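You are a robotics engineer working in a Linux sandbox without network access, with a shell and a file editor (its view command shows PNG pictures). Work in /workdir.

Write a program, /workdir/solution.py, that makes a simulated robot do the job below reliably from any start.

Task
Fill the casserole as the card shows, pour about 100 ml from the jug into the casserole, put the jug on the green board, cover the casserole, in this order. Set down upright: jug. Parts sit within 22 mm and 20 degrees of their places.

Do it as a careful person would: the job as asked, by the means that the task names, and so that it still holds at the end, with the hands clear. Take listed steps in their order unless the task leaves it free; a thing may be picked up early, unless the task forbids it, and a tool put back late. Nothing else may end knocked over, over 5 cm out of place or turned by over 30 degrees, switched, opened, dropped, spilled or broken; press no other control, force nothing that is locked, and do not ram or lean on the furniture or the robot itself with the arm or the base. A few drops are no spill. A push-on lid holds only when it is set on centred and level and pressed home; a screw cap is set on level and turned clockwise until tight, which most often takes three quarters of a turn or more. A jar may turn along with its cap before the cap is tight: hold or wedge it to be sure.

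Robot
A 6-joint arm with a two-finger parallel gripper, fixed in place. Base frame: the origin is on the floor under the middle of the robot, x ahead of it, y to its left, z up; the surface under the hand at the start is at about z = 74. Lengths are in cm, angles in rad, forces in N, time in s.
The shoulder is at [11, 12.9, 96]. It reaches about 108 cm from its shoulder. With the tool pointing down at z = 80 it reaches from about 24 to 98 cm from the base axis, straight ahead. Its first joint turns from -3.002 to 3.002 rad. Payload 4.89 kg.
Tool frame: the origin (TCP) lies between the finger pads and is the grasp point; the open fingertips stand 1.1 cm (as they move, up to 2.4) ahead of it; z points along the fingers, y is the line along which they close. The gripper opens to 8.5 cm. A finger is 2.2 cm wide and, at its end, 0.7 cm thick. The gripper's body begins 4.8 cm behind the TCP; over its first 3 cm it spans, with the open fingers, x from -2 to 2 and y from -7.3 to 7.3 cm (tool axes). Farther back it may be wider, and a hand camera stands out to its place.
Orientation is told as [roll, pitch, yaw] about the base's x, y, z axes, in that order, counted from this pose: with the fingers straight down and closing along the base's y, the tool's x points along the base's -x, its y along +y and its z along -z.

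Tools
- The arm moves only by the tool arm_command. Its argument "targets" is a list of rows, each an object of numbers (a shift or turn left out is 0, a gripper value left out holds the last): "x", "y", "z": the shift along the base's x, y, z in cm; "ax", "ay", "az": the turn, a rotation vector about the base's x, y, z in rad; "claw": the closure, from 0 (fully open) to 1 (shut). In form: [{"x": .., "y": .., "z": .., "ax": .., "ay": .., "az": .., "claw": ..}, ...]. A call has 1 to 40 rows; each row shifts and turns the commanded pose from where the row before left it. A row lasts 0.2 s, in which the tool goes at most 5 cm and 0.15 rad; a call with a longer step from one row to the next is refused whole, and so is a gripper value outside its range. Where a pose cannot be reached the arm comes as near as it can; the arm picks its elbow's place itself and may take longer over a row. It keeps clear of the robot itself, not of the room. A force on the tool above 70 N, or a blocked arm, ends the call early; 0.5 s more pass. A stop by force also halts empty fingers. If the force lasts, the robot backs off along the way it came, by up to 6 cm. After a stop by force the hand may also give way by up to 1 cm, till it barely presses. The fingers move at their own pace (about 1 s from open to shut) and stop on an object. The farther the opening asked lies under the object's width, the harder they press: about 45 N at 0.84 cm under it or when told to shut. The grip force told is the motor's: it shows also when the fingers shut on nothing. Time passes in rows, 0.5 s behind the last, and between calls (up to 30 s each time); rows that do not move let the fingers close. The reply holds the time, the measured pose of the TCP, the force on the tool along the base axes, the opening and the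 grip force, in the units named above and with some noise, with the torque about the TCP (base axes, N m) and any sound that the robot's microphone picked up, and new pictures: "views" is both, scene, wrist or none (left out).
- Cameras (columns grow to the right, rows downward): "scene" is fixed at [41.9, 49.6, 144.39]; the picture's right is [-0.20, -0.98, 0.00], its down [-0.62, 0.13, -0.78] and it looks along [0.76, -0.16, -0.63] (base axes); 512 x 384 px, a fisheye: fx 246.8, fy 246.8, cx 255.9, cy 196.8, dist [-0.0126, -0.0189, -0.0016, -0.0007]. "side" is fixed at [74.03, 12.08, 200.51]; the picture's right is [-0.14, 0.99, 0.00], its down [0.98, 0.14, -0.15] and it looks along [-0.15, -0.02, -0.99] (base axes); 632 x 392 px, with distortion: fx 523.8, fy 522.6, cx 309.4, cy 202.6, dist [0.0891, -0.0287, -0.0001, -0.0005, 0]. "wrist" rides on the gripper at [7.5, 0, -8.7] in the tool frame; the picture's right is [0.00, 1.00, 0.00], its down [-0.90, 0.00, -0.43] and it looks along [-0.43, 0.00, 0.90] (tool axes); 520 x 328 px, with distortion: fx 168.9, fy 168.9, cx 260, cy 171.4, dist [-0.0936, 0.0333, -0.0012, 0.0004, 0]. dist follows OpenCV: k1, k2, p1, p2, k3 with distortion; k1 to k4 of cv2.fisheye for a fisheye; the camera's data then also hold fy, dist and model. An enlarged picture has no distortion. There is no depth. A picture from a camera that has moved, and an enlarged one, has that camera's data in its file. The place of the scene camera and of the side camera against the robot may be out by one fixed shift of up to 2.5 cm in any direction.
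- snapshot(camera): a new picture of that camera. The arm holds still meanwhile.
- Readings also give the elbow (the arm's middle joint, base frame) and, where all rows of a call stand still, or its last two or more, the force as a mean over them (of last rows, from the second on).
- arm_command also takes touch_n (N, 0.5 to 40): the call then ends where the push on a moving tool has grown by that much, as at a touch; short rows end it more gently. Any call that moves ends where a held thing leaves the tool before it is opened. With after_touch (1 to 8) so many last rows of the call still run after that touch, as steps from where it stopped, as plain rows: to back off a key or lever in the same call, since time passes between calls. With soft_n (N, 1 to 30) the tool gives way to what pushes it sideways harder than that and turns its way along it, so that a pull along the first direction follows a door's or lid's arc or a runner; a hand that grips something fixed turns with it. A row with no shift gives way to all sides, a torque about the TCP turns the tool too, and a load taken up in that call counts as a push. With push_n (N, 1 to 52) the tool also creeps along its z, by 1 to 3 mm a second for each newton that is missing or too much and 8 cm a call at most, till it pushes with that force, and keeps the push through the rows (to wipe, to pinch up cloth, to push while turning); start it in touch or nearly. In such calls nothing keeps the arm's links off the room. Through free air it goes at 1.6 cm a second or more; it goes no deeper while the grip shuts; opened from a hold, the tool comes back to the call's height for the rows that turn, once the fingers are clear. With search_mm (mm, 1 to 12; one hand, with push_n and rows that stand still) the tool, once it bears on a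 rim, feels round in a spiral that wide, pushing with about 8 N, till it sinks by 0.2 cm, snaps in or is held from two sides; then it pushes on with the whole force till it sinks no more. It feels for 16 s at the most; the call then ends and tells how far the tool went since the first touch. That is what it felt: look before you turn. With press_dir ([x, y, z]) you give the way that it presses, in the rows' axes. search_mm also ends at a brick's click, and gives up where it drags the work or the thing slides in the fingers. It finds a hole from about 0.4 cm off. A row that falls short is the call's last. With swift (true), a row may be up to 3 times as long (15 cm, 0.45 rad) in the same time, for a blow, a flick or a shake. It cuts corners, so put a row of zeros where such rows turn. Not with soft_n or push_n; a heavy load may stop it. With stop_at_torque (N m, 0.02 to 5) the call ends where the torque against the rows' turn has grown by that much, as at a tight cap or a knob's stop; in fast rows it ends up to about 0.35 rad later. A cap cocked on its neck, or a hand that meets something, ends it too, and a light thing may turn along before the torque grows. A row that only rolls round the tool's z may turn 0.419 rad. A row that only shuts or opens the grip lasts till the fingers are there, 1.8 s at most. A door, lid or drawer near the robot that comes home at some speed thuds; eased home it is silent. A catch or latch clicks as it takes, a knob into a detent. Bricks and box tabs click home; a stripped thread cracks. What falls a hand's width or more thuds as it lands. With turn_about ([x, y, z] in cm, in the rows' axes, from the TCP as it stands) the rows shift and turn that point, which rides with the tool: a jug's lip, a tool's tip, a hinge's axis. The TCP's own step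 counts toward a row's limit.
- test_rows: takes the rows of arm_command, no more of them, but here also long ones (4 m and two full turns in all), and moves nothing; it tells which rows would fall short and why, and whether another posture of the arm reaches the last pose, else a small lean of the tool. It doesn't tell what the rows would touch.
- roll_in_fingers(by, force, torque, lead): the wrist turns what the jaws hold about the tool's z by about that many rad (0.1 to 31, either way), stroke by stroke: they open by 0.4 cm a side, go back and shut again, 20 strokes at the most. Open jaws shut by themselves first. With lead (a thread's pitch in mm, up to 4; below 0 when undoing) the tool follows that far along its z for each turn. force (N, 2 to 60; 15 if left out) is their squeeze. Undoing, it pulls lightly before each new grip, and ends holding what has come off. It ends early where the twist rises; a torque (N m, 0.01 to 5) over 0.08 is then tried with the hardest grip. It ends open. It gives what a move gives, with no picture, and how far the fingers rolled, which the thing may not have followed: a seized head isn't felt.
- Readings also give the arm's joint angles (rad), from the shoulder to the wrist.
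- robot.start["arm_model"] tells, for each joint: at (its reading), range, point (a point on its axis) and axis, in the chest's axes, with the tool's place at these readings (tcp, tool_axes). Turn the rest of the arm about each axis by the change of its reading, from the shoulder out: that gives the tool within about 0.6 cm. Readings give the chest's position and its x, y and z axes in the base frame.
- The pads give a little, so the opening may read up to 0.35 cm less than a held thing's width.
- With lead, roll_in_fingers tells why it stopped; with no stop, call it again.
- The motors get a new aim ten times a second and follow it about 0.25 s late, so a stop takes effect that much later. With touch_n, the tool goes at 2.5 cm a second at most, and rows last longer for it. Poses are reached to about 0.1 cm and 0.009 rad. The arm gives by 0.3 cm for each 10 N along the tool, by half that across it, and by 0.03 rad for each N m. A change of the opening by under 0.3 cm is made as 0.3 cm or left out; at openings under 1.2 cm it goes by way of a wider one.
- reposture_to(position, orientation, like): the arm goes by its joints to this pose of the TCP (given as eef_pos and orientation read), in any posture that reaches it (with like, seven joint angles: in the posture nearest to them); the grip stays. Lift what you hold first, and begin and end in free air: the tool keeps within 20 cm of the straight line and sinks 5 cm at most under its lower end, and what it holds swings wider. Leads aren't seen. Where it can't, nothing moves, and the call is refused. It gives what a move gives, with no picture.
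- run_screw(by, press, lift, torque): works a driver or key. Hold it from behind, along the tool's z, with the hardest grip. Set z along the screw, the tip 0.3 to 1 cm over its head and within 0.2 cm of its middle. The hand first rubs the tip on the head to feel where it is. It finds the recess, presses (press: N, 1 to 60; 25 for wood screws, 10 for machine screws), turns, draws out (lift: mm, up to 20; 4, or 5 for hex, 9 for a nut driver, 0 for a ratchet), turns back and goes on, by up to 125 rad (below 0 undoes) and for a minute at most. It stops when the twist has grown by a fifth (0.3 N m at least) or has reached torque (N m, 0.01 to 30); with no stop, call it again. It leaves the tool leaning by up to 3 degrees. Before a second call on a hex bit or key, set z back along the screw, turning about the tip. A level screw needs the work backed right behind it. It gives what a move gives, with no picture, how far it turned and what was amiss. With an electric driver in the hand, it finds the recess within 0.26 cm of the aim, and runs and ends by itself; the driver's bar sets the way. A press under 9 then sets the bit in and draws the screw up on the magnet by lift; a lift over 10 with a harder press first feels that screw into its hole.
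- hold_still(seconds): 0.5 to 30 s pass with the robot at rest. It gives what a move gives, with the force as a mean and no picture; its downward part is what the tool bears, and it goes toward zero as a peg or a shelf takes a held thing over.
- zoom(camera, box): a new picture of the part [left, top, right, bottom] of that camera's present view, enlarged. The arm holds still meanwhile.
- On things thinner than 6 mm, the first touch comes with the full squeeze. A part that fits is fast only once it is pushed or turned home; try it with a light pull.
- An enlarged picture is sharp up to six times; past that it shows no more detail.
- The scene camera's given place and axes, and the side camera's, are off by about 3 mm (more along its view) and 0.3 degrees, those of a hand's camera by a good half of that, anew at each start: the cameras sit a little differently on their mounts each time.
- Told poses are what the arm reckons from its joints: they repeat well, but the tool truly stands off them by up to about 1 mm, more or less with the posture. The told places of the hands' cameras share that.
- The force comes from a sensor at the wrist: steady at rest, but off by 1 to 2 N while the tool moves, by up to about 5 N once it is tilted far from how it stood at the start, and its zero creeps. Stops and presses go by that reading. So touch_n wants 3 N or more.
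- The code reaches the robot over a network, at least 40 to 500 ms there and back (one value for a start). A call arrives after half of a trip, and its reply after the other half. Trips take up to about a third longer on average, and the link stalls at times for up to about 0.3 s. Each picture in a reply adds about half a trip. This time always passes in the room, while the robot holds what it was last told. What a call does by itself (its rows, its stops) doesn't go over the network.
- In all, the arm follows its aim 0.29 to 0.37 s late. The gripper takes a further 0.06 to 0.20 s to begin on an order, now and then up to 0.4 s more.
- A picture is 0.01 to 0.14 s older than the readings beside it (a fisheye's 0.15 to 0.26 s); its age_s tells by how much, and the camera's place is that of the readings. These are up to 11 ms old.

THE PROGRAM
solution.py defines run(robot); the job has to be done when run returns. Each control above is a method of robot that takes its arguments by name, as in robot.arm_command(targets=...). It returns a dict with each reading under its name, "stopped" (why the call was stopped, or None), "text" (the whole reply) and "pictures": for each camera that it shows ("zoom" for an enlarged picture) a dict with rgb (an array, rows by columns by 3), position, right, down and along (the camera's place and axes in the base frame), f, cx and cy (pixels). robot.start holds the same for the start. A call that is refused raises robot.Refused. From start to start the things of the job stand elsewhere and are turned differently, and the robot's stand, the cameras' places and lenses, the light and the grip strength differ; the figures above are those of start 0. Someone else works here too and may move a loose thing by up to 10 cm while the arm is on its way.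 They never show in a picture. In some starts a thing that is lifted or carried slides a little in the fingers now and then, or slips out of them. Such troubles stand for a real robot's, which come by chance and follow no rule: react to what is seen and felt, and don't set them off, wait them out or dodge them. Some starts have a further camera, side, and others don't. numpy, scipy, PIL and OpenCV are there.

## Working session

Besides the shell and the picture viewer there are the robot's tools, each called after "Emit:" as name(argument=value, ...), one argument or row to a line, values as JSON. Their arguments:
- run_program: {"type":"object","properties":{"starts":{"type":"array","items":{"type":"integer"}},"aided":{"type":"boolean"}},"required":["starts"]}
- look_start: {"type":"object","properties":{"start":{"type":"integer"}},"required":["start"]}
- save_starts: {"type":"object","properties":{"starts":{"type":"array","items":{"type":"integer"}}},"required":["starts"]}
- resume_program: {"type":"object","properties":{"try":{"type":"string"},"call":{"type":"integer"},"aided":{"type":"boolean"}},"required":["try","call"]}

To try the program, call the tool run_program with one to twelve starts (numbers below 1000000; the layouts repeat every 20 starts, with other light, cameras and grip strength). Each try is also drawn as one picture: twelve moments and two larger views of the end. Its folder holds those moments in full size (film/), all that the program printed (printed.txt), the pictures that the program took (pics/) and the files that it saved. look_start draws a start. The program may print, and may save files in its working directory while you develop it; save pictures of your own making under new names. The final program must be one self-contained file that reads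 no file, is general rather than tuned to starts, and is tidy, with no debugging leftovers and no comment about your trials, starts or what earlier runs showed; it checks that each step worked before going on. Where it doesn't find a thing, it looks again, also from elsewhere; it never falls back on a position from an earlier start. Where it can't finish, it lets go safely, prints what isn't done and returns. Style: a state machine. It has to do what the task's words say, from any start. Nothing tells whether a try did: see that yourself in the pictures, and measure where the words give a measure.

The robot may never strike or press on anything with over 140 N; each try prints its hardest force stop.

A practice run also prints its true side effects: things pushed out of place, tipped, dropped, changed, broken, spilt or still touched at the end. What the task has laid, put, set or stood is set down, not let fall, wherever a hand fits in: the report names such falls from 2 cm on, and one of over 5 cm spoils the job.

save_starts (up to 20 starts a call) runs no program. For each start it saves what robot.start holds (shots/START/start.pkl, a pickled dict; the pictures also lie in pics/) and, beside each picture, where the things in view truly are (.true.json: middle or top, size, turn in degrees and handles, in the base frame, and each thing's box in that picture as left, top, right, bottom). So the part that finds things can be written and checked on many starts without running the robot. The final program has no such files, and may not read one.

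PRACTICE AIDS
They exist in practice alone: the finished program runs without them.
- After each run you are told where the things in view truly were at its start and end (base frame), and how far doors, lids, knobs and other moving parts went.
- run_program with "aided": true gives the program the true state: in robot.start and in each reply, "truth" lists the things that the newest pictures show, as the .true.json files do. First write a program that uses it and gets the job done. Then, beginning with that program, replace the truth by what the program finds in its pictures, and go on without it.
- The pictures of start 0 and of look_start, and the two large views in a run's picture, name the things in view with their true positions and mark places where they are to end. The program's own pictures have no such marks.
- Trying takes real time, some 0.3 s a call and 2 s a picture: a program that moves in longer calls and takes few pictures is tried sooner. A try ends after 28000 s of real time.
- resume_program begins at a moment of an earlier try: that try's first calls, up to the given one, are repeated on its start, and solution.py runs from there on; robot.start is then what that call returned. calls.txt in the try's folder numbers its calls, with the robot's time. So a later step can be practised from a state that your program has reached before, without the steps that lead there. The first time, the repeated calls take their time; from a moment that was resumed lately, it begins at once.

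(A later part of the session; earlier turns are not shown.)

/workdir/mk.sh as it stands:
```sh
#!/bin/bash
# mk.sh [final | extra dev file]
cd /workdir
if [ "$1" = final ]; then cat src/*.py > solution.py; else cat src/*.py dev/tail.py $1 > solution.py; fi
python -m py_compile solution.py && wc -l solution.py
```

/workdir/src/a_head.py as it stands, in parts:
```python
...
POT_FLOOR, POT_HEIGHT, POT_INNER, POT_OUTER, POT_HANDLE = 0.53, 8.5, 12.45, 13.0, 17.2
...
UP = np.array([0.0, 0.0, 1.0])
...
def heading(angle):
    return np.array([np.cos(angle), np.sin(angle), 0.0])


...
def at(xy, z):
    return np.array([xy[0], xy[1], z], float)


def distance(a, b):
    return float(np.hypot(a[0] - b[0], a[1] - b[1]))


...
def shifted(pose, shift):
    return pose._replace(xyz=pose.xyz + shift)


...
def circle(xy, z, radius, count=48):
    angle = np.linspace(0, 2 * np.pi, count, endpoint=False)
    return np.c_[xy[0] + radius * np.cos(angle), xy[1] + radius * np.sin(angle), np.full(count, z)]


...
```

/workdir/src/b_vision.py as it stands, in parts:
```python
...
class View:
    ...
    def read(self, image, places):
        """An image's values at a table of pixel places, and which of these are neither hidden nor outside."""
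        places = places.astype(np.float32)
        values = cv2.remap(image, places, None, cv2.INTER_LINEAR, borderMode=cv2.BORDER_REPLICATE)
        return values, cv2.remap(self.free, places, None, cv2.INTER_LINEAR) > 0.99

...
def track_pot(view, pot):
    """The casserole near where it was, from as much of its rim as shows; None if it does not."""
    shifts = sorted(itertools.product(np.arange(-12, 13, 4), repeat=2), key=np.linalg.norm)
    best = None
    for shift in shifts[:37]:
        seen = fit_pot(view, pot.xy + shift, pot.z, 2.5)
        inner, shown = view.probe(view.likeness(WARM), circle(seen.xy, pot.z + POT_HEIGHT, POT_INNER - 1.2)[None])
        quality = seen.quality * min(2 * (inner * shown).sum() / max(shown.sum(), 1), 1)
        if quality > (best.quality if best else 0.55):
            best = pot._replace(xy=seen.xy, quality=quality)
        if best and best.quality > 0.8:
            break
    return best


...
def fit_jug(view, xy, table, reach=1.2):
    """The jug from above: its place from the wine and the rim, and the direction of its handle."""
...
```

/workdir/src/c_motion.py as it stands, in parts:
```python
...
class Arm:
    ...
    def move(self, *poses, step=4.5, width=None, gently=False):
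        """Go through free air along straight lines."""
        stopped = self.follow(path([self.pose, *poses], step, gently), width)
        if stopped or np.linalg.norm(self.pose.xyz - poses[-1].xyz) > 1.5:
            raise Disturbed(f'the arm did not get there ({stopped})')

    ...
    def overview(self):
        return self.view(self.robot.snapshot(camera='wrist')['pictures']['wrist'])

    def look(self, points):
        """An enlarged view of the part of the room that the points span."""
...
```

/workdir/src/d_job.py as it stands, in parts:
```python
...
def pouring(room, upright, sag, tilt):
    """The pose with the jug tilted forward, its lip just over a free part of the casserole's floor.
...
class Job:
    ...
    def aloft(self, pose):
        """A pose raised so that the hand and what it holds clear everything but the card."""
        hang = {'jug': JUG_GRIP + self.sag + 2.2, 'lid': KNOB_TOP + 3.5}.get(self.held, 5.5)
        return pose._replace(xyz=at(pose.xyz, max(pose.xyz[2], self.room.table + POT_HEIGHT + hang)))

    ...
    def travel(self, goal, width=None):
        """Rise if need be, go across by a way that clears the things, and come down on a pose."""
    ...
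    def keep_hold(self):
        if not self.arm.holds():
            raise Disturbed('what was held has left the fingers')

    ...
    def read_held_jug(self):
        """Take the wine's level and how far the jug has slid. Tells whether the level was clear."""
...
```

```bash
cd /workdir && sed -n 1,330p src/d_job.py
```

```text
# ---------------------------------------------------------------- planning grasps

LEANS = (0, 0.08, 0.14, 0.2, 0.28, 0.36, 0.45)


def pinch(piece, yaw, pitch, roll):
    """The pose with the pads round a piece and the fingertips just over its foot."""
    axes, half = tool_axes(Pose(UP, yaw, pitch, roll)), piece.kind.half[1]
    tip = fingertip(2 * half)
    lowest = min((axes @ [x, y, tip])[2] for x in (-1.1, 1.1) for y in (-half - 0.5, half + 0.5))
    xy = piece.xy - axes[:2, 2] * (tip - 0.8)
    return Pose(at(xy, piece.z + piece.kind.tips - lowest), yaw, pitch, roll)


def hand_yaws(arm, piece, first):
    """The headings with which a piece can be gripped; first is the one liked best if it is round."""
    outward = arm.azimuth(piece.xy)
    yaws = piece.yaw + np.pi * np.arange(2) if piece.kind.oriented else first + np.radians(np.arange(0, 360, 30))
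    return outward + wrap(yaws - outward)


def gape(room, piece):
    """The opening with which the fingers come down round a piece."""
    return 2 * piece.kind.half[1] + (0.9 if room.in_pot(piece.xy) else 1.8)


def crowding(arm, room, pose, width, without=None):
    """A cost for coming down on a pose with little room."""
    gap = min(room.gap(arm.balls(shifted(pose, rise * UP), width), without) for rise in (0, 2, 5))
    return 4 * max(0.4 - gap, 0) + 0.3 * max(1 - gap, 0)


def plan_put(arm, room, goal, take):
    """The cheapest pose for setting down what was taken in a pose, as (cost, pose), or None."""
    options = []
    for yaw in hand_yaws(arm, goal, bearing(goal.xy - room.pot.xy)):
        put = pinch(goal, yaw, take.pitch, 0.0 if goal.kind is BEEF else take.roll)
        if arm.reaches(put, shifted(put, 11 * UP)):
            twist = abs(yaw - take.yaw) + abs(yaw - arm.azimuth(goal.xy))
            options.append((crowding(arm, room, put, 2 * goal.kind.half[1] + RELEASE) + 0.03 * twist, put))
    return min(options, key=itemgetter(0), default=None)


def plan_take(arm, room, piece, goal, failed):
    """The cheapest pose for taking a piece to its goal, as (cost, pose), or None; failed lists (xy, yaw) tried."""
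    outward, options = arm.azimuth(piece.xy), []
    for yaw in hand_yaws(arm, piece, outward):
        takes = (pinch(piece, yaw, lean * np.cos(outward - yaw), lean * np.sin(outward - yaw)) for lean in LEANS)
        take = next((take for take in takes if arm.reaches(take, shifted(take, 11 * UP))), None)
        if take:
            tried = sum(distance(xy, piece.xy) < 2 and abs(wrap(yaw - old, np.pi)) < 0.4 for xy, old in failed)
            options.append((crowding(arm, room, take, gape(room, piece), piece) + 0.15 * abs(yaw - outward)
                            + abs(take.pitch) + 3 * abs(take.roll) + tried, take))
    plans = [(cost, take, plan_put(arm, room, goal, take)) for cost, take in sorted(options, key=itemgetter(0))[:3]]
    return min(((cost + put[0], take) for cost, take, put in plans if put), key=itemgetter(0), default=None)


def backed_off(pose, length):
    return shifted(pose, -length * tool_axes(pose)[:, 2])


def plan_jug_grasp(arm, room, xy, z, yaws, pitches):
    """A slanted pose with the TCP on the jug's axis that can be entered along the fingers, or None."""
    options, outward = [], arm.azimuth(xy)
    for yaw, pitch in itertools.product(outward + wrap(np.array(yaws) - outward), pitches):
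        pose = Pose(at(xy, z + JUG_GRIP), yaw, pitch)
        way = [pose, backed_off(pose, 4), backed_off(pose, 9), shifted(pose, 11 * UP)]
        if arm.reaches(*way):
            gap = min(room.gap(arm.balls(each, arm.opening), room.jug) for each in way)
            options.append((3 * max(2 - gap, 0) - pitch + 0.2 * abs(yaw - arm.pose.yaw), gap, pose))
    _, gap, pose = min(options, key=itemgetter(0), default=(0, 0, None))
    return pose if gap > 0.3 else None


def pouring(room, upright, sag, tilt):
    """The pose with the jug tilted forward, its lip just over a free part of the casserole's floor.

    upright is the hand's pose with the jug upright, and sag how far the jug has slid down in the fingers.
    """
    lip = tool_axes(upright).T @ (JUG_OUTER * heading(upright.yaw) + (JUG_HEIGHT - JUG_GRIP - sag) * UP)
    pose = Pose(at(room.pot.xy, room.table + max(7.2 + JUG_HEIGHT * np.cos(tilt), POT_HEIGHT + 1)), upright.yaw,
                upright.pitch - tilt)
    return shifted(pose, 4.5 * heading(upright.yaw) - tool_axes(pose) @ lip)


def plan_pour(arm, room, upright, sag):
    """The hand's upright pose from which to pour, best along the gap between the joints; None if there is none."""
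    options, outward = [], arm.azimuth(room.pot.xy)
    for off in np.radians(np.arange(0, 360, 10)):
        pose = upright._replace(yaw=outward + wrap(room.pot.yaw + off - outward))
        way = [pouring(room, pose, sag, tilt) for tilt in np.linspace(0, MOST_TILT, 7)]
        if arm.reaches(*way):
            gap = min(room.gap(arm.balls(each, arm.width), room.jug) for each in way)
            options.append((3 * max(1.5 - gap, 0) + abs(wrap(off, np.pi)) + 0.15 * abs(pose.yaw - upright.yaw), way[0]))
    return min(options, key=itemgetter(0), default=(0, None))[1]


def knob_pose(lid, yaw, pitch):
    pose = Pose(at(lid.xy, lid.z + KNOB_UNDER + 0.6), yaw, pitch)
    return backed_off(pose, fingertip(2 * KNOB_RADIUS) - 1.1)


# ---------------------------------------------------------------- the job

class Job:
    """The state machine: each state does one step, checks it and returns the next state."""

    def __init__(self, robot):
        self.arm, self.room = Arm(robot), Room()
        self.tries, self.failed = Counter(), []
        self.held = self.taken = self.chosen = None
        self.first_ml = self.left_ml = None
        self.sag = self.tilt = 0.0
        self.surveyed = self.inspected = self.poured = self.jug_put = self.covered = False

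    def attempt(self, what, most):
        self.tries[what] += 1
        if self.tries[what] > most:
            raise Unfinished(f'could not {what}')
        return self.tries[what]

    def missing(self):
        return [place for place in RECIPE if place not in self.room.filled]

    def decide(self):
        if self.held == 'jug':
            return self.put_jug if self.poured else self.pour
        if self.held == 'lid':
            return self.cover
        if self.held:
            return self.place_piece
        if not self.surveyed:
            return self.find_casserole
        if self.missing():
            return self.choose_piece
        if not self.inspected:
            return self.inspect_filling
        if not self.jug_put:
            return self.take_jug
        if not self.covered:
            return self.take_lid
        return self.finish

    # ------------------------------------------------------------ moving about

    def aloft(self, pose):
        """A pose raised so that the hand and what it holds clear everything but the card."""
        hang = {'jug': JUG_GRIP + self.sag + 2.2, 'lid': KNOB_TOP + 3.5}.get(self.held, 5.5)
        return pose._replace(xyz=at(pose.xyz, max(pose.xyz[2], self.room.table + POT_HEIGHT + hang)))

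    def load(self):
        """What is held, as balls in the tool frame."""
        if not self.held:
            return ()
        axes = tool_axes(self.taken)
        if self.held == 'jug':
            return [np.r_[(2.8 - JUG_GRIP - self.sag) * UP @ axes, 3.0]]
        if self.held == 'lid':
            return [np.r_[point @ axes, 1.5] for point in circle((0, 0), -KNOB_UNDER, LID_OUTER - 1.3, 24)]
        length, radius = self.held.half
        return [[side * (length - radius), 0, 3.3 - radius, radius] for side in (1, -1)]

    def travel(self, goal, width=None):
        """Rise if need be, go across by a way that clears the things, and come down on a pose."""
        arm, room = self.arm, self.room
        first, last = self.aloft(arm.pose), self.aloft(goal)
        middle = between(first, last, 0.5)
        inward = 0.3 * UP - heading(arm.azimuth(middle.xyz))
        for way in [[first, last]] + [[first, shifted(middle, pull * inward), last] for pull in (6, 12, 20)]:
            gaps = [room.gap(arm.balls(pose, max(arm.width, width or 0), self.load())) for pose in [first] + path(way, 4.5)]
            if min(gaps) > min(1.2, gaps[0], gaps[-1]) - 0.1:
                break
        way = [pose for pose, before in zip(way, [arm.pose] + way) if np.linalg.norm(pose.xyz - before.xyz) > 0.2]
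        careful = self.held in ('jug', 'lid')
        arm.move(*way, goal, step=3.5 if careful else 4.5, width=width, gently=careful)

    def look_from(self, xy, rise, back, pitch=0.0, yaw=None):
        """Bring the camera over a place, the fingers wide open if they are empty."""
        self.travel(self.arm.overhead(xy, self.room.table + rise, back, pitch, yaw), None if self.held else self.arm.opening)

    def lookouts(self, *shifts):
        """Views of the table from high over the casserole, shifted to its right and towards the card."""
        pot = self.room.pot
        for right, ahead in shifts:
            self.look_from(pot.xy + (turn(pot.yaw * UP) @ [right, ahead, 0])[:2], 50, 8)
            yield self.arm.overview()

    def keep_hold(self):
        if not self.arm.holds():
            raise Disturbed('what was held has left the fingers')

    # ------------------------------------------------------------ finding the way about

    def find_casserole(self):
        arm, room = self.arm, self.room
        self.attempt('find the casserole', 6)
        here = Pose(at(arm.pose.xyz, max(arm.pose.xyz[2], room.table + 34)), arm.pose.yaw)
        poses = [here] + [here._replace(yaw=arm.azimuth(here.xyz) + side, pitch=0.3) for side in (0.9, 0, -0.9)]
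        poses += [Pose(at(arm.base + 52 * heading(yaw), room.table + 44), yaw, 0.2) for yaw in (-0.3, -0.9, 0.2)]
        for pose in filter(arm.reaches, poses):
            self.travel(pose)
            for xy in spot_pot(arm.overview(), room.table):
                pot = fit_pot(arm.look(circle(xy, room.table + 6, 20)), xy, room.table, 2.5, 1.0)
                if pot.quality > 0.7 and self.measure_casserole(pot.xy):
                    return self.decide if self.surveyed else self.find_card
        return self.find_casserole

    def measure_casserole(self, xy):
        """Take the casserole's place and turn from above. Tells whether it was there."""
        arm, room = self.arm, self.room
        for aside in (0, 0.6):
            self.look_from(xy, 40, 8, yaw=arm.azimuth(xy) + aside)
            view = arm.look(circle(xy, room.table + 4, 24))
            pot = fit_pot(view, xy, room.table, 2.5, 0.0 if self.surveyed else 2.0)
            if pot.quality > 0.7 and pot.yaw is not None:
                right = (room.card.yaw if room.card else arm.azimuth(pot.xy)) - np.pi / 2
                room.pot = pot._replace(yaw=right + wrap(pot.yaw - right, np.pi))
                arm.grey = table_grey(view, pot, arm.grey)
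                return True
        return False

    def find_card(self):
        room = self.room
        for back, aside in ((10, 0), (16, 0.3), (6, -0.3)):
            self.look_from(room.pot.xy, 40, back, 0.3, room.pot.yaw + np.pi / 2 + aside)
            card = find_card(self.arm.overview(), room.pot)
            if card and card.quality > 0.6:
                room.card = card
                return self.feel_floor
        raise Unfinished('could not find the card')

    def feel_floor(self):
        """Take the table's height from a touch on the floor of the empty casserole."""
        arm, room = self.arm, self.room
        expected = Pose(at(room.pot.xy, room.pot.z + POT_FLOOR + fingertip(2.0)), arm.pose.yaw)
        self.travel(self.aloft(expected), 2.0)
        if not self.casserole_in_place():
            return self.find_casserole
        arm.move(shifted(expected, 2.0 * UP), step=3.5)
        touched = arm.feel(shifted(expected, -2 * UP))
        table = arm.pose.xyz[2] - fingertip(arm.width) - POT_FLOOR
        if not touched or abs(table - room.pot.z) > 1.8:
            raise Disturbed('the floor of the casserole is not where it was seen')
        room.table, self.surveyed = table, True
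        return self.decide if self.measure_casserole(room.pot.xy) else self.find_casserole

    def casserole_in_place(self):
        pot = track_pot(self.arm.overview(), self.room.pot)
        return bool(pot) and distance(pot.xy, self.room.pot.xy) < 0.7

    def survey_board(self):
        """Take the board's place and the pieces on and round it from above. Tells whether it was found."""
        arm, room = self.arm, self.room
        searched = (find_board(view, room.table) for view in self.lookouts((0, 0), (25, -8), (45, -15), (-20, -10)))
        for board in itertools.chain([room.board], searched):
            for _ in range(2):
                if board:
                    self.look_from(board.xy, 42, 10, -0.05)
                    view = arm.look(circle(board.xy, room.table + 2, 23))
                    board = find_board(view, room.table)
                if board and board.quality > 0.8:
                    room.board = board
                    self.note_pieces(view, board.xy, 24)
                    return True
        return False

    def note_pieces(self, view, xy, half, kinds=KINDS):
        """Renew the list of loose pieces for a round part of the room."""
        room = self.room
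        goals = [room.goal(place) for place in room.filled]
        inside = room.in_pot(xy)
        room.loose = [piece for piece in room.loose if distance(piece.xy, xy) > half or piece.kind not in kinds]
        room.loose += [piece for piece in find_pieces(view, xy, half, room.ground, kinds)
                       if room.in_pot(piece.xy) == inside and not room.on_card(piece.xy)
                       and all(distance(piece.xy, goal.xy) > 2 for goal in goals if goal.kind.colour == piece.kind.colour)]

    # ------------------------------------------------------------ filling

    def choose_piece(self):
        """Pick a piece for the next place: the farthest first, as the first places suit a leaning hand best."""
        arm, room, place = self.arm, self.room, self.missing()[0]
        options = []
        for piece in room.loose:
            plan = piece.kind is place.kind and plan_take(arm, room, piece, room.goal(place), self.failed)
            if plan:
                merit = 0.05 * distance(piece.xy, arm.base) + 2 * piece.quality + 5 * room.in_pot(piece.xy)
                options.append((plan[0] - merit, piece, plan[1]))
        if not options:
            return self.search_piece
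        _, self.chosen, self.taken = min(options, key=itemgetter(0))
        return self.take_piece

    def search_piece(self):
        """Look for the next piece on the board, then in the casserole, then all over the table."""
        arm, room, place = self.arm, self.room, self.missing()[0]
        self.attempt(f'find {name_of(place)}', 5)

        def found():
            return any(piece.kind is place.kind for piece in room.loose)

        self.survey_board()
        if not found():
            self.look_into_casserole()
        if not found():
            for view in self.lookouts((22, -10), (0, -22), (45, -12), (-25, -10)):
                self.note_pieces(view, view.eye[:2] + 8 * heading(arm.pose.yaw)[:2], 35, [place.kind])
                if found():
                    break
        return self.choose_piece

    def take_piece(self):
        arm, room, place, piece = self.arm, self.room, self.missing()[0], self.chosen
        self.attempt(f'take {name_of(place)}', 10)
        kind = piece.kind
        self.travel(self.aloft(self.taken), gape(room, piece))
        view = arm.look(circle(piece.xy, piece.z + 1, kind.half[0] + 5))
        seen = find_pieces(view, piece.xy, 3, room.ground, [other for other in KINDS if other.colour == kind.colour])
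        room.loose = [other for other in room.loose if other is not piece]
        if not seen or seen[0].kind is not kind:
            raise Disturbed(f'the {kind.name} is no longer where it was')
        piece = seen[0]
        plan = plan_take(arm, room, piece, room.goal(place), self.failed)
        if not plan:
            return self.choose_piece
        self.taken = take = plan[1]
        self.failed.append((piece.xy, take.yaw))
        arm.move(self.aloft(take), shifted(take, (height(kind) + 0.5) * UP), step=3.5)
        if arm.feel(take, step=0.5, force=4) and arm.pose.xyz[2] > take.xyz[2] + 0.4:
```

```bash
cd /workdir && sed -n 330,640p src/d_job.py
```

```text
        if arm.feel(take, step=0.5, force=4) and arm.pose.xyz[2] > take.xyz[2] + 0.4:
            raise Disturbed(f'the fingers met something over the {kind.name}')
        arm.grip(2 * kind.half[1] - kind.squeeze)
        if arm.squeeze < 5:
            arm.grip(arm.asked - 0.3)
        if not arm.holds():
            raise Disturbed(f'the fingers closed on no {kind.name}')
        self.held = kind
        self.failed.pop()
        arm.move(self.aloft(take), step=3)
        self.keep_hold()
        return self.place_piece

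    def place_piece(self):
        arm, room, place = self.arm, self.room, self.missing()[0]
        self.attempt(f'place {name_of(place)}', 10)
        plan = plan_put(arm, room, room.goal(place), self.taken)
        if not plan:
            raise Unfinished(f'the place of {name_of(place)} is out of reach')
        put = plan[1]
        self.travel(self.aloft(put))
        self.keep_hold()
        if not self.casserole_in_place():
            return self.find_casserole
        arm.move(shifted(put, 2.2 * UP), step=3.5)
        arm.feel(shifted(put, -1.0 * UP), step=0.25)
        self.keep_hold()
        arm.grip(max(arm.width + 0.7, 2 * place.kind.half[1] + RELEASE))
        self.held = None
        room.filled.append(place)
        arm.move(self.aloft(put), step=3.5)
        return self.check_piece

    def check_piece(self):
        room = self.room
        view = self.arm.look(circle(room.pot.xy, room.table + 2, 12))
        if not self.in_place(view, room.filled[-1]):
            self.look_into_casserole()
        return self.decide

    def in_place(self, view, place):
        goal = self.room.goal(place)
        seen = find_pieces(view, goal.xy, 3, lambda kind, xy: goal.z, [place.kind])
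        return bool(seen) and distance(seen[0].xy, goal.xy) < 1.4 and (
            not place.kind.oriented or abs(wrap(seen[0].yaw - goal.yaw, np.pi)) < np.radians(16))

    def look_into_casserole(self):
        """Strike off the places that are not filled as they should be, and note the pieces that lie astray."""
        arm, room = self.arm, self.room
        doubted = [place for place in room.filled if place.kind is not BEEF or not any(other.rise for other in room.filled)]
        for back, aside in ((1, 0), (6, 0.7), (6, -0.7)):
            self.look_from(room.pot.xy, 31, back, -0.15, arm.azimuth(room.pot.xy) + aside)
            view = arm.look(circle(room.pot.xy, room.table + 6, 15))
            pot = track_pot(view, room.pot)
            if not pot or distance(pot.xy, room.pot.xy) > 0.7:
                self.measure_casserole((pot or room.pot).xy)
                raise Disturbed('the casserole has moved')
            doubted = [place for place in doubted if not self.in_place(view, place)]
            if not doubted:
                break
        room.filled = [place for place in room.filled if place not in doubted]
        self.note_pieces(view, room.pot.xy, POT_INNER, [kind for kind in KINDS if any(place.kind is kind for place in self.missing())])

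    def inspect_filling(self):
        self.attempt('get the filling right', 5)
        self.look_into_casserole()
        self.inspected = not self.missing()
        if self.inspected and not self.survey_board():
            raise Unfinished('could not find the board')
        return self.decide

    # ------------------------------------------------------------ pouring

    def search_jug_and_lid(self):
        arm, room = self.arm, self.room
        for view in self.lookouts((-15, -8), (0, -18), (-30, -12), (25, -12)):
            for xy in spot_lid(view, room.table):
                lid = room.lid or fit_lid(arm.look(circle(xy, room.table + 2, 17)), xy, room.table)
                room.lid = lid if lid.quality > 0.7 else None
            taken = [(room.pot.xy, POT_OUTER + 2)] + ([(room.lid.xy, LID_OUTER + 2)] if room.lid else [])
            for xy in spot_jug(view, room.table, taken):
                jug = room.jug or fit_wine(arm.look(circle(xy, room.table + 4, 10)), xy, room.table)
                room.jug = jug if jug.quality > 0.6 and not room.on_card(jug.xy) else None
            if room.jug and room.lid:
                break
        return self.decide

    def take_jug(self):
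        arm, room = self.arm, self.room
        tries = self.attempt('find and take the jug', 12)
        if not room.jug:
            return self.search_jug_and_lid
        xy, z = room.jug.xy, room.ground(BEEF, room.jug.xy)
        self.look_from(xy, 27, 0, -0.2, arm.azimuth(xy) + 0.5 * (tries % 3 - 2) * (tries > 2))
        jug = fit_jug(arm.look(circle(xy, z + 8, 7)), xy, z)
        room.jug = jug if jug.quality > 0.6 else None
        if not room.jug:
            return self.search_jug_and_lid
        take = plan_jug_grasp(arm, room, jug.xy, z, [jug.yaw + np.pi], np.radians([45, 37, 29, 20]))
        if not take:
            raise Unfinished('there is no room to take the jug')
        self.travel(self.aloft(backed_off(take, 9)))
        arm.move(backed_off(take, 9), step=2.5)
        view = arm.look(np.vstack([circle(jug.xy, z + rise, 5) for rise in (-1, JUG_HEIGHT + 1)]))
        seen = fit_wine(view, jug.xy, z)
        if seen.quality < 0.5 or distance(seen.xy, jug.xy) > 1:
            raise Disturbed('the jug is no longer where it was')
        self.note_wine(wine_level(view, jug.xy, z, 0.5)[1])
        if arm.feel(take, step=0.5) and np.linalg.norm(arm.pose.xyz - take.xyz) > 0.5:
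            arm.move(backed_off(take, 9), step=2.5)
            raise Disturbed('the fingers met something on the way to the jug')
        arm.grip(2 * JUG_OUTER - 1.2)
        if not arm.holds() or abs(arm.width - 2 * JUG_OUTER) > 0.5:
            self.let_go_of_jug()
            raise Disturbed('the fingers did not close on the jug')
        self.held, self.taken, self.sag, room.jug = 'jug', take, 0.0, None
        arm.move(self.aloft(take), step=3, gently=True)
        self.keep_hold()
        return self.decide

    def note_wine(self, ml):
        if ml is not None:
            self.first_ml, self.left_ml = self.first_ml or ml, ml

    def read_held_jug(self):
        """Take the wine's level and how far the jug has slid. Tells whether the level was clear."""
        arm = self.arm
        foot = arm.pose.xyz[2] - JUG_GRIP
        view = arm.look(np.vstack([circle(arm.pose.xyz, foot + rise, 4) for rise in (-3, JUG_HEIGHT)]))
        seen, ml = wine_level(view, arm.pose.xyz[:2], foot - self.sag, 1.8)
        self.sag = foot - seen
        self.note_wine(ml)
        return ml is not None

    def pour(self):
        arm, room = self.arm, self.room
        self.attempt('pour the wine', 8)
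        upright = plan_pour(arm, room, self.taken, self.sag)
        if not upright:
            raise Unfinished('there is no room to pour')
        self.travel(self.aloft(shifted(upright, 3 * UP)))
        self.keep_hold()
        pot = track_pot(arm.overview(), room.pot)
        if not pot or distance(pot.xy, room.pot.xy) > 1.5:
            room.pot = pot or room.pot
            return self.pour
        self.read_held_jug()
        if self.first_ml is None:
            raise Unfinished('could not see how much wine there is')
        aim = max(self.first_ml - POUR_ML, 0)
        lag = self.left_ml - jug_holds(self.tilt) if self.tilt else 2.0
        start, self.tilt = max(tilt_for(self.left_ml) - 0.12, 0), tilt_for(aim - lag)

        def tilts(first, last, step):
            return [pouring(room, upright, self.sag, tilt) for tilt in np.linspace(first, last, int(abs(last - first) / step) + 2)]

        arm.move(pouring(room, upright, self.sag, 0), step=2)
        stopped = arm.follow(tilts(0, start, 0.06) + tilts(start, self.tilt, 0.018), rest=6)
        stopped = arm.follow(tilts(upright.pitch - arm.pose.pitch, 0, 0.08), rest=3) or stopped
        if stopped:
            raise Disturbed(f'the pour was cut short ({stopped})')
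        self.keep_hold()
        if not self.read_held_jug():
            self.left_ml = aim
        self.poured = self.left_ml < aim + 6 or self.tilt >= MOST_TILT
        return self.decide

    def let_go_of_jug(self):
        self.arm.grip(self.arm.opening)
        self.held = None
        self.arm.move(backed_off(self.arm.pose, 9), step=2)

    def put_jug(self):
        arm, room, board = self.arm, self.room, self.room.board
        self.attempt('put the jug on the board', 5)
        put = plan_jug_grasp(arm, room, board.xy, board.z, np.radians(np.arange(0, 360, 15)), [self.taken.pitch])
        if not put:
            raise Unfinished('there is no room to put the jug on the board')
        self.travel(self.aloft(put))
        self.keep_hold()
        self.read_held_jug()
        arm.move(shifted(put, (max(self.sag, 0) + 1.5) * UP), step=3, gently=True)
        if not arm.feel(shifted(put, -1.5 * UP)):
            raise Disturbed('the jug did not touch down')
        room.jug = Spot(board.xy, board.z, put.yaw + np.pi, 1.0)
        self.let_go_of_jug()
        return self.check_jug

    def check_jug(self):
        """The jug is to stand upright in the middle of the board."""
        arm, room = self.arm, self.room
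        if not self.survey_board():
            raise Unfinished('could not find the board')
        jug = fit_wine(arm.look(circle(room.jug.xy, room.board.z + 4, 9)), room.jug.xy, room.board.z)
        self.jug_put = jug.quality > 0.5 and distance(jug.xy, room.board.xy) < 2
        return self.decide

    # ------------------------------------------------------------ covering

    def take_lid(self):
        arm, room = self.arm, self.room
        self.attempt('find and take the lid', 10)
        if not room.lid:
            return self.search_jug_and_lid
        self.look_from(room.lid.xy, room.lid.z - room.table + 29, 4)
        lid = fit_lid(arm.look(circle(room.lid.xy, room.lid.z + 2, 16)), room.lid.xy, room.lid.z)
        room.lid = lid if lid.quality > 0.7 else None
        if not room.lid:
            return self.search_jug_and_lid
        takes = (knob_pose(lid, arm.azimuth(lid.xy), lean) for lean in LEANS)
        take = next((take for take in takes if arm.reaches(take, shifted(take, 12 * UP))), None)
        if not take:
            raise Unfinished('the lid is out of reach')
        arm.move(shifted(take, 6 * UP), width=2 * KNOB_RADIUS + 2.5)
        seen = fit_lid(arm.overview(), lid.xy, lid.z)
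        if seen.quality < 0.5 or distance(seen.xy, lid.xy) > 0.7:
            raise Disturbed('the lid is no longer where it was')
        arm.move(shifted(take, 2.5 * UP), step=2)
        if arm.feel(take, step=0.4) and arm.pose.xyz[2] > take.xyz[2] + 0.5:
            raise Disturbed('the fingers met something over the knob')
        arm.grip(2 * KNOB_RADIUS - 1.2)
        if not arm.holds() or abs(arm.width - 2 * KNOB_RADIUS) > 0.7:
            raise Disturbed('the fingers did not close on the knob')
        self.held, self.taken, room.lid = 'lid', take, None
        arm.move(self.aloft(take), step=3, gently=True)
        self.keep_hold()
        return self.cover

    def cover(self):
        arm, room = self.arm, self.room
        self.attempt('put the lid on', 8)
        seat = Spot(room.pot.xy, room.table + POT_HEIGHT - LID_SKIRT, 0.0, 1.0)
        put = knob_pose(seat, arm.azimuth(seat.xy), self.taken.pitch)
        self.travel(shifted(put, 9 * UP))
        self.keep_hold()
        view = arm.overview()
        pot = track_pot(view, room.pot)
        if not pot or distance(pot.xy, room.pot.xy) > 1.5:
            room.pot = pot or room.pot
            return self.cover
        lid = fit_lid(view, seat.xy, seat.z + 9, 1.0)
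        put = shifted(put, at(pot.xy - lid.xy, 0))
        arm.move(shifted(put, 2 * UP), step=2.5, gently=True)
        arm.feel(shifted(put, -1.5 * UP), force=5)
        print('seat', arm.pose.xyz - put.xyz)
        arm.grip(2 * KNOB_RADIUS + 2.5)
        self.held, room.lid = None, seat
        arm.move(shifted(put, 6 * UP), step=2.5)
        return self.check_lid

    def check_lid(self):
        arm, room = self.arm, self.room
        self.look_from(room.pot.xy, 40, 8)
        lid = fit_lid(arm.look(circle(room.pot.xy, room.lid.z, 19)), room.lid.xy, room.lid.z)
        self.covered = lid.quality > 0.7 and distance(lid.xy, room.pot.xy) < 0.7
        return self.decide

    def finish(self):
        print(f'Done: filled, {self.first_ml - self.left_ml:.0f} ml poured, the jug on the board, the lid on.')

    # ------------------------------------------------------------ when things go wrong

    def recover(self):
        arm = self.arm
        self.attempt('go on after so many upsets', 40)
        if self.held and not arm.holds():
            self.held = None
        if not self.held:
            arm.grip(arm.width + 0.8)
        arm.move(self.aloft(arm.pose), step=2.5)
        if self.surveyed and not self.held and self.missing():
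            return self.search_piece
        return self.decide

    def give_up(self, reason):
        print(f'Not finished: {reason}.')


def run(robot):
    job = Job(robot)
    state = job.decide
    try:
        while state:
            try:
                state = state()
            except Disturbed as upset:
                print(f'Trying again: {upset}.')
                state = job.recover
    except (Unfinished, robot.Refused) as reason:
        job.give_up(reason)
```

```bash
cd /workdir; ls runs; ls v | head -50
```

```text
002_start4
003_start0
004_start0
004_start1
004_start2
004_start3
004_start4
004_start5
004_start6
004_start7
004_start8
004_start9
005_start0
006_start0
007_start0
007_start8
008_start1
008_start2
008_start7
a.png
b.png
scene0.png
scene1.png
side0.png
side1.png
wrist0.png
wrist1.png
```

View /workdir/start0/pics/000_scene.png

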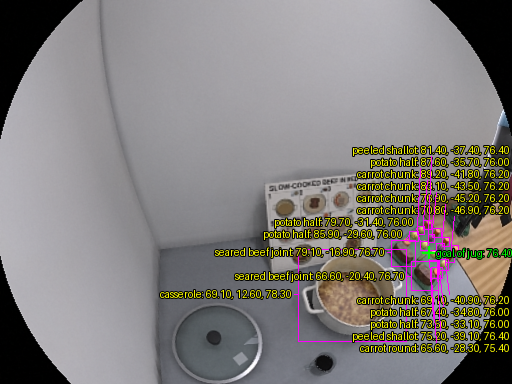

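```bash
cd /workdir && python - <<'E'
import re
p='src/d_job.py'; s=open(p).read()
s=s.replace("""        self.travel(self.aloft(shifted(upright, 3 * UP)))
        self.keep_hold()
        pot = track_pot(arm.overview(), room.pot)
        if not pot or distance(pot.xy, room.pot.xy) > 1.5:
            room.pot = pot or room.pot
            return self.pour
        self.read_held_jug()
""","""        self.travel(upright._replace(xyz=at(room.pot.xy, room.table + POT_HEIGHT + 19) - 10 * heading(upright.yaw)))
        self.keep_hold()
        pot = track_pot(arm.overview(), room.pot)
        if not pot or distance(pot.xy, room.pot.xy) > 1.5:
            room.pot = pot or room.pot
            return self.pour
        self.read_held_jug()
""")
s=s.replace("arm.move(pouring(room, upright, self.sag, 0), step=2)","self.travel(pouring(room, upright, self.sag, 0))")
s=s.replace("""        jug = fit_jug(arm.look(circle(xy, z + 8, 7)), xy, z)
""","""        view = arm.look(circle(xy, z + 8, 8))
        jug = fit_jug(view, fit_jug(view, xy, z, 2.5).xy, z)
""")
open(p,'w').write(s)
p='src/b_vision.py'; s=open(p).read()
s=s.replace("best.quality if best else 0.55):","best.quality if best else 0.68):")
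open(p,'w').write(s)
E
./mk.sh; nproc; free -g
```

```text
1488 solution.py
2
               total        used        free      shared  buff/cache   available
Mem:               3           0           3           0           0           3
Swap:              0           0           0
```

Emit:
run_program(
  starts=[0,1,2,3],
  aided=true,
)

```text
start 0: the program ran to its end; ended at 156 s after 86 calls; force stops 0; side effects: cs carrot is still touched; picture: runs/009_start0/film.png
truly, at the start (base frame, cm): casserole middle [69.1, 12.6, 78.3], turned -93.0 degrees; seared beef joint middle [66.6, -20.4, 76.7], turned 19.0 degrees; seared beef joint middle [79.1, -16.9, 76.7], turned 13.0 degrees; carrot chunk middle [70.8, -46.9, 76.2], turned 73.0 degrees; carrot chunk middle [76.9, -45.2, 76.2], turned 19.0 degrees; carrot chunk middle [83.1, -43.5, 76.2], turned 159.0 degrees; carrot chunk middle [89.2, -41.8, 76.2], turned 68.0 degrees; carrot chunk middle [69.1, -40.9, 76.2], turned 61.0 degrees; potato half middle [67.4, -34.8, 76.0], turned 107.0 degrees; potato half middle [73.5, -33.1, 76.0], turned -163.0 degrees; potato half middle [79.7, -31.4, 76.0], turned 131.0 degrees; potato half middle [85.9, -29.6, 76.0], turned 52.0 degrees; potato half middle [87.6, -35.7, 76.0], turned 122.0 degrees; peeled shallot middle [75.2, -39.1, 76.4], turned 22.0 degrees; peeled shallot middle [81.4, -37.4, 76.4], turned 103.0 degrees; carrot round middle [65.6, -28.3, 75.4], turned 129.0 degrees
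truly, at the end (base frame, cm): casserole middle [69.1, 12.6, 78.3], turned -93.0 degrees; seared beef joint middle [65.9, 12.3, 76.4], turned 87.0 degrees; seared beef joint middle [72.6, 11.9, 76.4], turned 87.0 degrees; carrot chunk middle [70.8, -46.9, 76.2], turned 73.0 degrees; carrot chunk middle [76.9, -45.2, 76.2], turned 19.0 degrees; carrot chunk middle [83.1, -43.5, 76.2], turned 159.0 degrees; carrot chunk middle [76.9, 16.4, 86.4], turned 122.0 degrees; carrot chunk middle [69.1, -40.9, 76.2], turned 61.0 degrees; potato half middle [67.4, -34.8, 76.0], turned 107.0 degrees; potato half middle [73.5, -33.1, 76.0], turned -163.0 degrees; potato half middle [79.7, -31.4, 76.0], turned 131.0 degrees; potato half middle [85.9, -29.6, 76.0], turned 52.0 degrees; potato half middle [87.6, -35.7, 76.0], turned 122.0 degrees; peeled shallot middle [75.2, -39.1, 76.4], turned 22.0 degrees; peeled shallot middle [81.4, -37.4, 76.4], turned 103.0 degrees; carrot round middle [65.6, -28.3, 75.4], turned 129.0 degrees
Not finished: could not find the casserole.

start 1: the program ran to its end; ended at 560 s after 287 calls; force stops 0; side effects: none; picture: runs/009_start1/film.png
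truly, at the start (base frame, cm): casserole middle [62.4, 13.7, 78.3], turned -81.0 degrees; seared beef joint middle [41.8, -12.8, 76.7], turned -8.0 degrees; seared beef joint middle [54.5, -15.4, 76.7], turned -14.0 degrees; carrot chunk middle [33.4, -38.3, 76.2], turned 45.0 degrees; carrot chunk middle [39.7, -39.6, 76.2], turned -8.0 degrees; carrot chunk middle [45.9, -40.9, 76.2], turned 132.0 degrees; carrot chunk middle [52.2, -42.2, 76.2], turned 41.0 degrees; carrot chunk middle [34.6, -32.1, 76.2], turned 34.0 degrees; potato half middle [35.9, -26.0, 76.0], turned 80.0 degrees; potato half middle [42.2, -27.2, 76.0], turned 170.0 degrees; potato half middle [48.5, -28.5, 76.0], turned 104.0 degrees; potato half middle [54.7, -29.8, 76.0], turned 24.0 degrees; potato half middle [53.5, -36.0, 76.0], turned 95.0 degrees; peeled shallot middle [40.9, -33.4, 76.4], turned -5.0 degrees; peeled shallot middle [47.2, -34.7, 76.4], turned 76.0 degrees; carrot round middle [37.3, -19.4, 75.4], turned 102.0 degrees
truly, at the end (base frame, cm): casserole middle [62.4, 13.7, 78.3], turned -81.0 degrees; seared beef joint middle [58.8, 13.1, 76.4], turned -81.0 degrees; seared beef joint middle [65.4, 14.0, 76.4], turned -81.0 degrees; carrot chunk middle [56.6, 20.5, 75.9], turned 50.0 degrees; carrot chunk middle [60.6, 22.2, 75.9], turned -39.0 degrees; carrot chunk middle [65.3, 21.9, 75.9], turned -113.0 degrees; carrot chunk middle [69.0, 19.3, 75.9], turned 123.0 degrees; carrot chunk middle [53.8, 16.8, 75.9], turned 60.0 degrees; potato half middle [55.4, 8.0, 75.8], turned -142.0 degrees; potato half middle [59.2, 5.1, 75.8], turned -111.0 degrees; potato half middle [63.7, 4.8, 75.8], turned 98.0 degrees; potato half middle [67.9, 6.7, 75.8], turned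 -53.0 degrees; potato half middle [70.5, 10.4, 75.8], turned 156.0 degrees; peeled shallot middle [53.4, 12.1, 76.2], turned 48.0 degrees; peeled shallot middle [70.9, 15.1, 76.2], turned 125.0 degrees; carrot round middle [58.7, 15.3, 78.9], turned 107.0 degrees
seat [0.04 0.04 0.52]
Done: filled, 95 ml poured, the jug on the board, the lid on.

start 2: the program ran to its end; ended at 117 s after 86 calls; force stops 0; side effects: cs carrot is still touched; picture: runs/009_start2/film.png
truly, at the start (base frame, cm): casserole middle [66.0, -45.1, 78.3], turned -134.0 degrees; seared beef joint middle [23.8, -88.5, 76.7], turned 110.0 degrees; seared beef joint middle [20.1, -76.0, 76.7], turned 104.0 degrees; carrot chunk middle [50.3, -83.9, 76.2], turned 163.0 degrees; carrot chunk middle [48.5, -77.7, 76.2], turned 110.0 degrees; carrot chunk middle [46.7, -71.6, 76.2], turned -110.0 degrees; carrot chunk middle [44.9, -65.5, 76.2], turned 159.0 degrees; carrot chunk middle [44.3, -85.7, 76.2], turned 152.0 degrees; potato half middle [38.2, -87.4, 76.0], turned -162.0 degrees; potato half middle [36.4, -81.3, 76.0], turned -72.0 degrees; potato half middle [34.6, -75.2, 76.0], turned -138.0 degrees; potato half middle [32.8, -69.0, 76.0], turned 142.0 degrees; potato half middle [38.8, -67.2, 76.0], turned -147.0 degrees; peeled shallot middle [42.4, -79.5, 76.4], turned 113.0 degrees; peeled shallot middle [40.6, -73.4, 76.4], turned -166.0 degrees; carrot round middle [31.8, -89.3, 75.4], turned -140.0 degrees
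truly, at the end (base frame, cm): casserole middle [66.0, -45.1, 78.3], turned -134.0 degrees; seared beef joint middle [68.4, -47.4, 76.4], turned 46.0 degrees; seared beef joint middle [63.6, -42.8, 76.4], turned 46.0 degrees; carrot chunk middle [74.4, -47.4, 86.4], turned -149.0 degrees; carrot chunk middle [48.5, -77.7, 76.2], turned 110.0 degrees; carrot chunk middle [46.7, -71.6, 76.2], turned -110.0 degrees; carrot chunk middle [44.9, -65.5, 76.2], turned 159.0 degrees; carrot chunk middle [44.3, -85.7, 76.2], turned 152.0 degrees; potato half middle [38.2, -87.4, 76.0], turned -162.0 degrees; potato half middle [36.4, -81.3, 76.0], turned -72.0 degrees; potato half middle [34.6, -75.2, 76.0], turned -138.0 degrees; potato half middle [32.8, -69.0, 76.0], turned 142.0 degrees; potato half middle [38.8, -67.2, 76.0], turned -147.0 degrees; peeled shallot middle [42.4, -79.5, 76.4], turned 113.0 degrees; peeled shallot middle [40.6, -73.4, 76.4], turned -166.0 degrees; carrot round middle [31.8, -89.3, 75.4], turned -140.0 degrees
Not finished: could not find the casserole.

start 3: the program ran to its end; ended at 527 s after 302 calls; force stops 0; side effects: none; picture: runs/009_start3/film.png
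truly, at the start (base frame, cm): casserole middle [68.6, 18.2, 78.3], turned -92.0 degrees; seared beef joint middle [40.9, -22.3, 76.7], turned 82.0 degrees; seared beef joint middle [43.3, -9.6, 76.7], turned 77.0 degrees; carrot chunk middle [66.6, -30.3, 76.2], turned 136.0 degrees; carrot chunk middle [67.8, -24.1, 76.2], turned 83.0 degrees; carrot chunk middle [68.9, -17.8, 76.2], turned -137.0 degrees; carrot chunk middle [70.1, -11.5, 76.2], turned 132.0 degrees; carrot chunk middle [60.4, -29.2, 76.2], turned 125.0 degrees; potato half middle [54.2, -28.0, 76.0], turned 171.0 degrees; potato half middle [55.4, -21.7, 76.0], turned -99.0 degrees; potato half middle [56.6, -15.4, 76.0], turned -165.0 degrees; potato half middle [57.8, -9.1, 76.0], turned 115.0 degrees; potato half middle [63.9, -10.3, 76.0], turned -174.0 degrees; peeled shallot middle [61.6, -22.9, 76.4], turned 86.0 degrees; peeled shallot middle [62.8, -16.6, 76.4], turned 167.0 degrees; carrot round middle [47.6, -26.8, 75.4], turned -167.0 degrees
truly, at the end (base frame, cm): casserole middle [68.7, 18.2, 78.3], turned -91.0 degrees; seared beef joint middle [71.3, 18.3, 76.4], turned 80.0 degrees; seared beef joint middle [65.2, 18.2, 76.4], turned 89.0 degrees; carrot chunk middle [73.1, 25.7, 75.9], turned 162.0 degrees; carrot chunk middle [68.8, 27.1, 75.9], turned 163.0 degrees; carrot chunk middle [60.9, 22.9, 76.0], turned 146.0 degrees; carrot chunk middle [76.3, 22.4, 75.9], turned 171.0 degrees; carrot chunk middle [64.2, 26.1, 75.9], turned 91.0 degrees; potato half middle [78.6, 17.5, 76.0], turned 25.0 degrees; potato half middle [78.1, 13.6, 75.8], turned -105.0 degrees; potato half middle [72.4, 10.2, 75.9], turned 131.0 degrees; potato half middle [68.5, 8.4, 75.9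], turned -153.0 degrees; potato half middle [74.7, 14.1, 75.8], turned 156.0 degrees; peeled shallot middle [61.6, -22.9, 76.4], turned 86.0 degrees; peeled shallot middle [62.8, -16.6, 76.4], turned 167.0 degrees; carrot round middle [47.6, -26.8, 75.4], turned -167.0 degrees
80 again: the fingers met something over the carrot chunk
119 again: the fingers met something over the carrot chunk
137 again: the arm did not get there (stopped in row 4: the held thing left the tool; the commanded pose is now the measured one)
229 again: the carrot chunk is no longer where it was
247 again: the carrot chunk is no longer where it was
356 again: the fingers met something over the potato half
396 again: the potato half is no longer where it was
481 again: the fingers met something over the potato half
501 again: the fingers met something over the potato half
521 again: the fingers met something over the potato half
Not finished: could not take the potato half for place 8.
```

View /workdir/runs/009_start1/film.png

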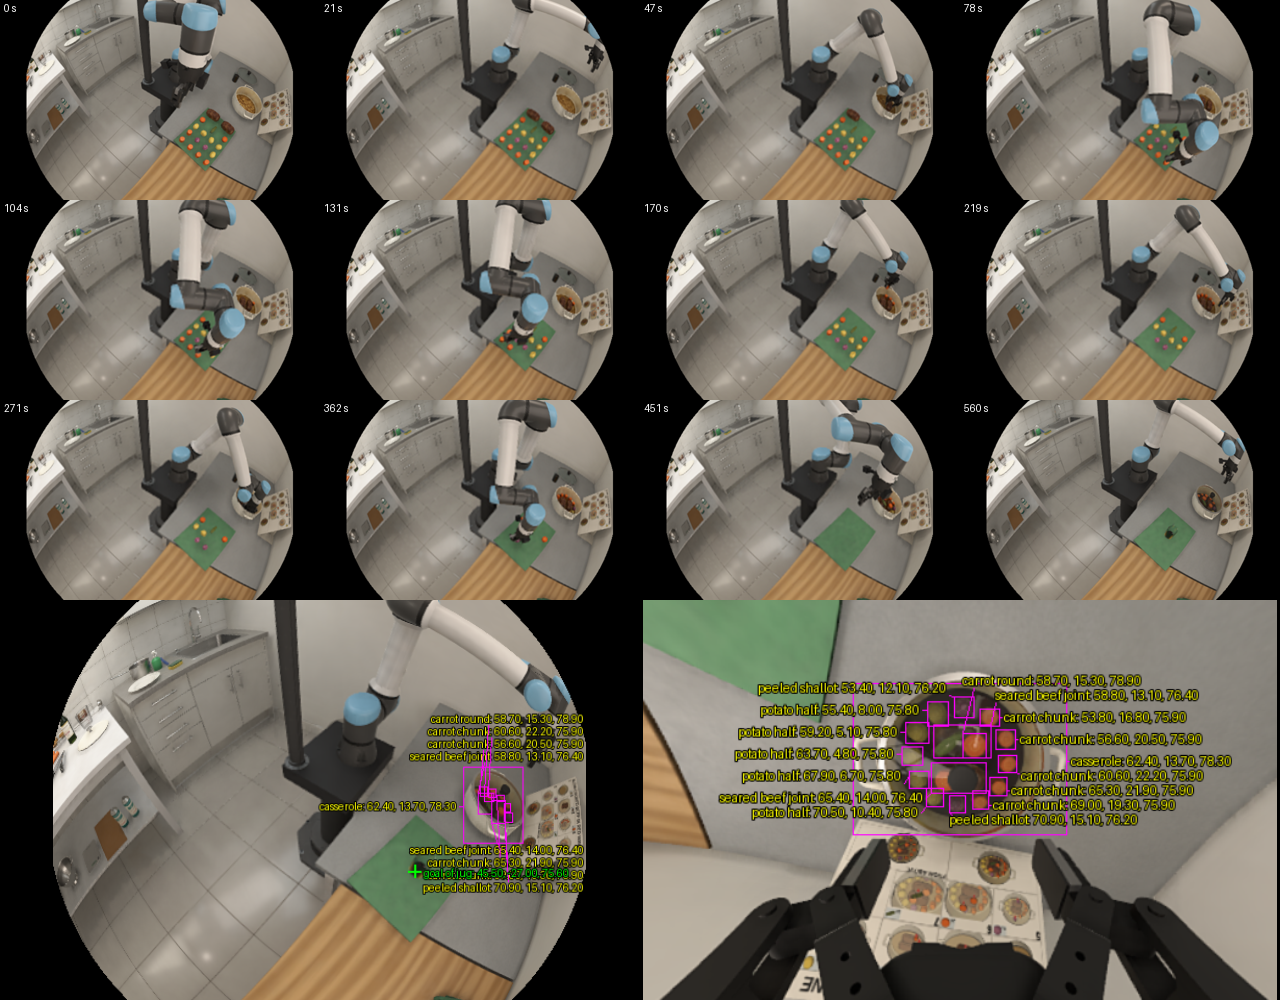

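```bash
cd /workdir; grep -v '  #' runs/009_start0/log.txt | cut -c1-220 | sed -n 20,75p; ls runs/009_start0
```

```text
  23.5    pic 6 lookouts
  23.5      find_board -> [ 76.59 -31.28] z74.83 y105 q0.95
  27.8    pic 7 survey_board
  27.8      find_board -> [ 76.53 -31.12] z74.83 y105 q0.95
  27.8      find_pieces -> [potato half[ 67.33 -35.  ] z74.83 y111 q0.98, potato half[ 79.73 -31.52] z74.83 y129 q0.97, potato half[ 73.53 -33.32] z74.83 y26 q0.96, potato half[ 87.73 -35.92] z74.83 y109 q0.94, potato ha
  27.8 STATE choose_piece
  27.8 STATE take_piece
  33.2    pic 8 take_piece
  33.2      find_pieces -> [beef joint[ 79.34 -16.89] z74.83 y13 q0.86]
  43.3 STATE place_piece
  46.8    pic 9 casserole_in_place
  46.8      track_pot -> [69.1  12.48] z74.03 y-92 q1.00
  55.9 STATE check_piece
  55.9    pic 10 check_piece
  55.9      find_pieces -> [beef joint[72.52 12.06] z74.56 y89 q0.76]
  55.9 STATE decide
  55.9 STATE choose_piece
  55.9 STATE take_piece
  60.2    pic 11 take_piece
  60.2      find_pieces -> [beef joint[ 66.81 -20.4 ] z74.83 y19 q0.91]
  70.0 STATE place_piece
  73.3    pic 12 casserole_in_place
  73.3      track_pot -> [69.19 12.48] z74.03 y-92 q1.00
  82.8 STATE check_piece
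  82.8    pic 13 check_piece
  82.8      find_pieces -> [beef joint[66.   12.41] z74.56 y85 q0.80]
  82.8 STATE decide
  82.8 STATE choose_piece
  82.8 STATE take_piece
  88.6    pic 14 take_piece
  88.6      find_pieces -> [carrot chunk[ 89.28 -41.87] z74.83 y0 q0.74]
  97.8 STATE place_piece
 102.1    pic 15 casserole_in_place
 102.1      track_pot -> None
 102.1 STATE find_casserole
 106.0    pic 16 find_casserole
 106.0      spot_pot -> [[68.64 12.35]]
 106.0    pic 17 find_casserole
 106.0      fit_pot -> [69.11 12.44] z74.19 y87 q1.00
 109.5    pic 18 measure_casserole
 109.5      fit_pot -> [69.02 12.44] z74.03 y88 q0.94
 109.5 STATE decide
 109.5 STATE place_piece
 112.7    pic 19 casserole_in_place
 112.7      track_pot -> None
 112.7 STATE find_casserole
 116.6    pic 20 find_casserole
 116.6      spot_pot -> [[68.61 12.47]]
 116.6    pic 21 find_casserole
 116.6      fit_pot -> [69.14 12.38] z74.17 y87 q1.00
 120.1    pic 22 measure_casserole
 120.1      fit_pot -> [69.05 12.38] z74.03 y88 q0.94
 120.1 STATE decide
 120.1 STATE place_piece
 123.4    pic 23 casserole_in_place
 123.4      track_pot -> None
calls.txt
data.pkl
film
film.png
log.txt
pics
printed.txt
solution.py
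```

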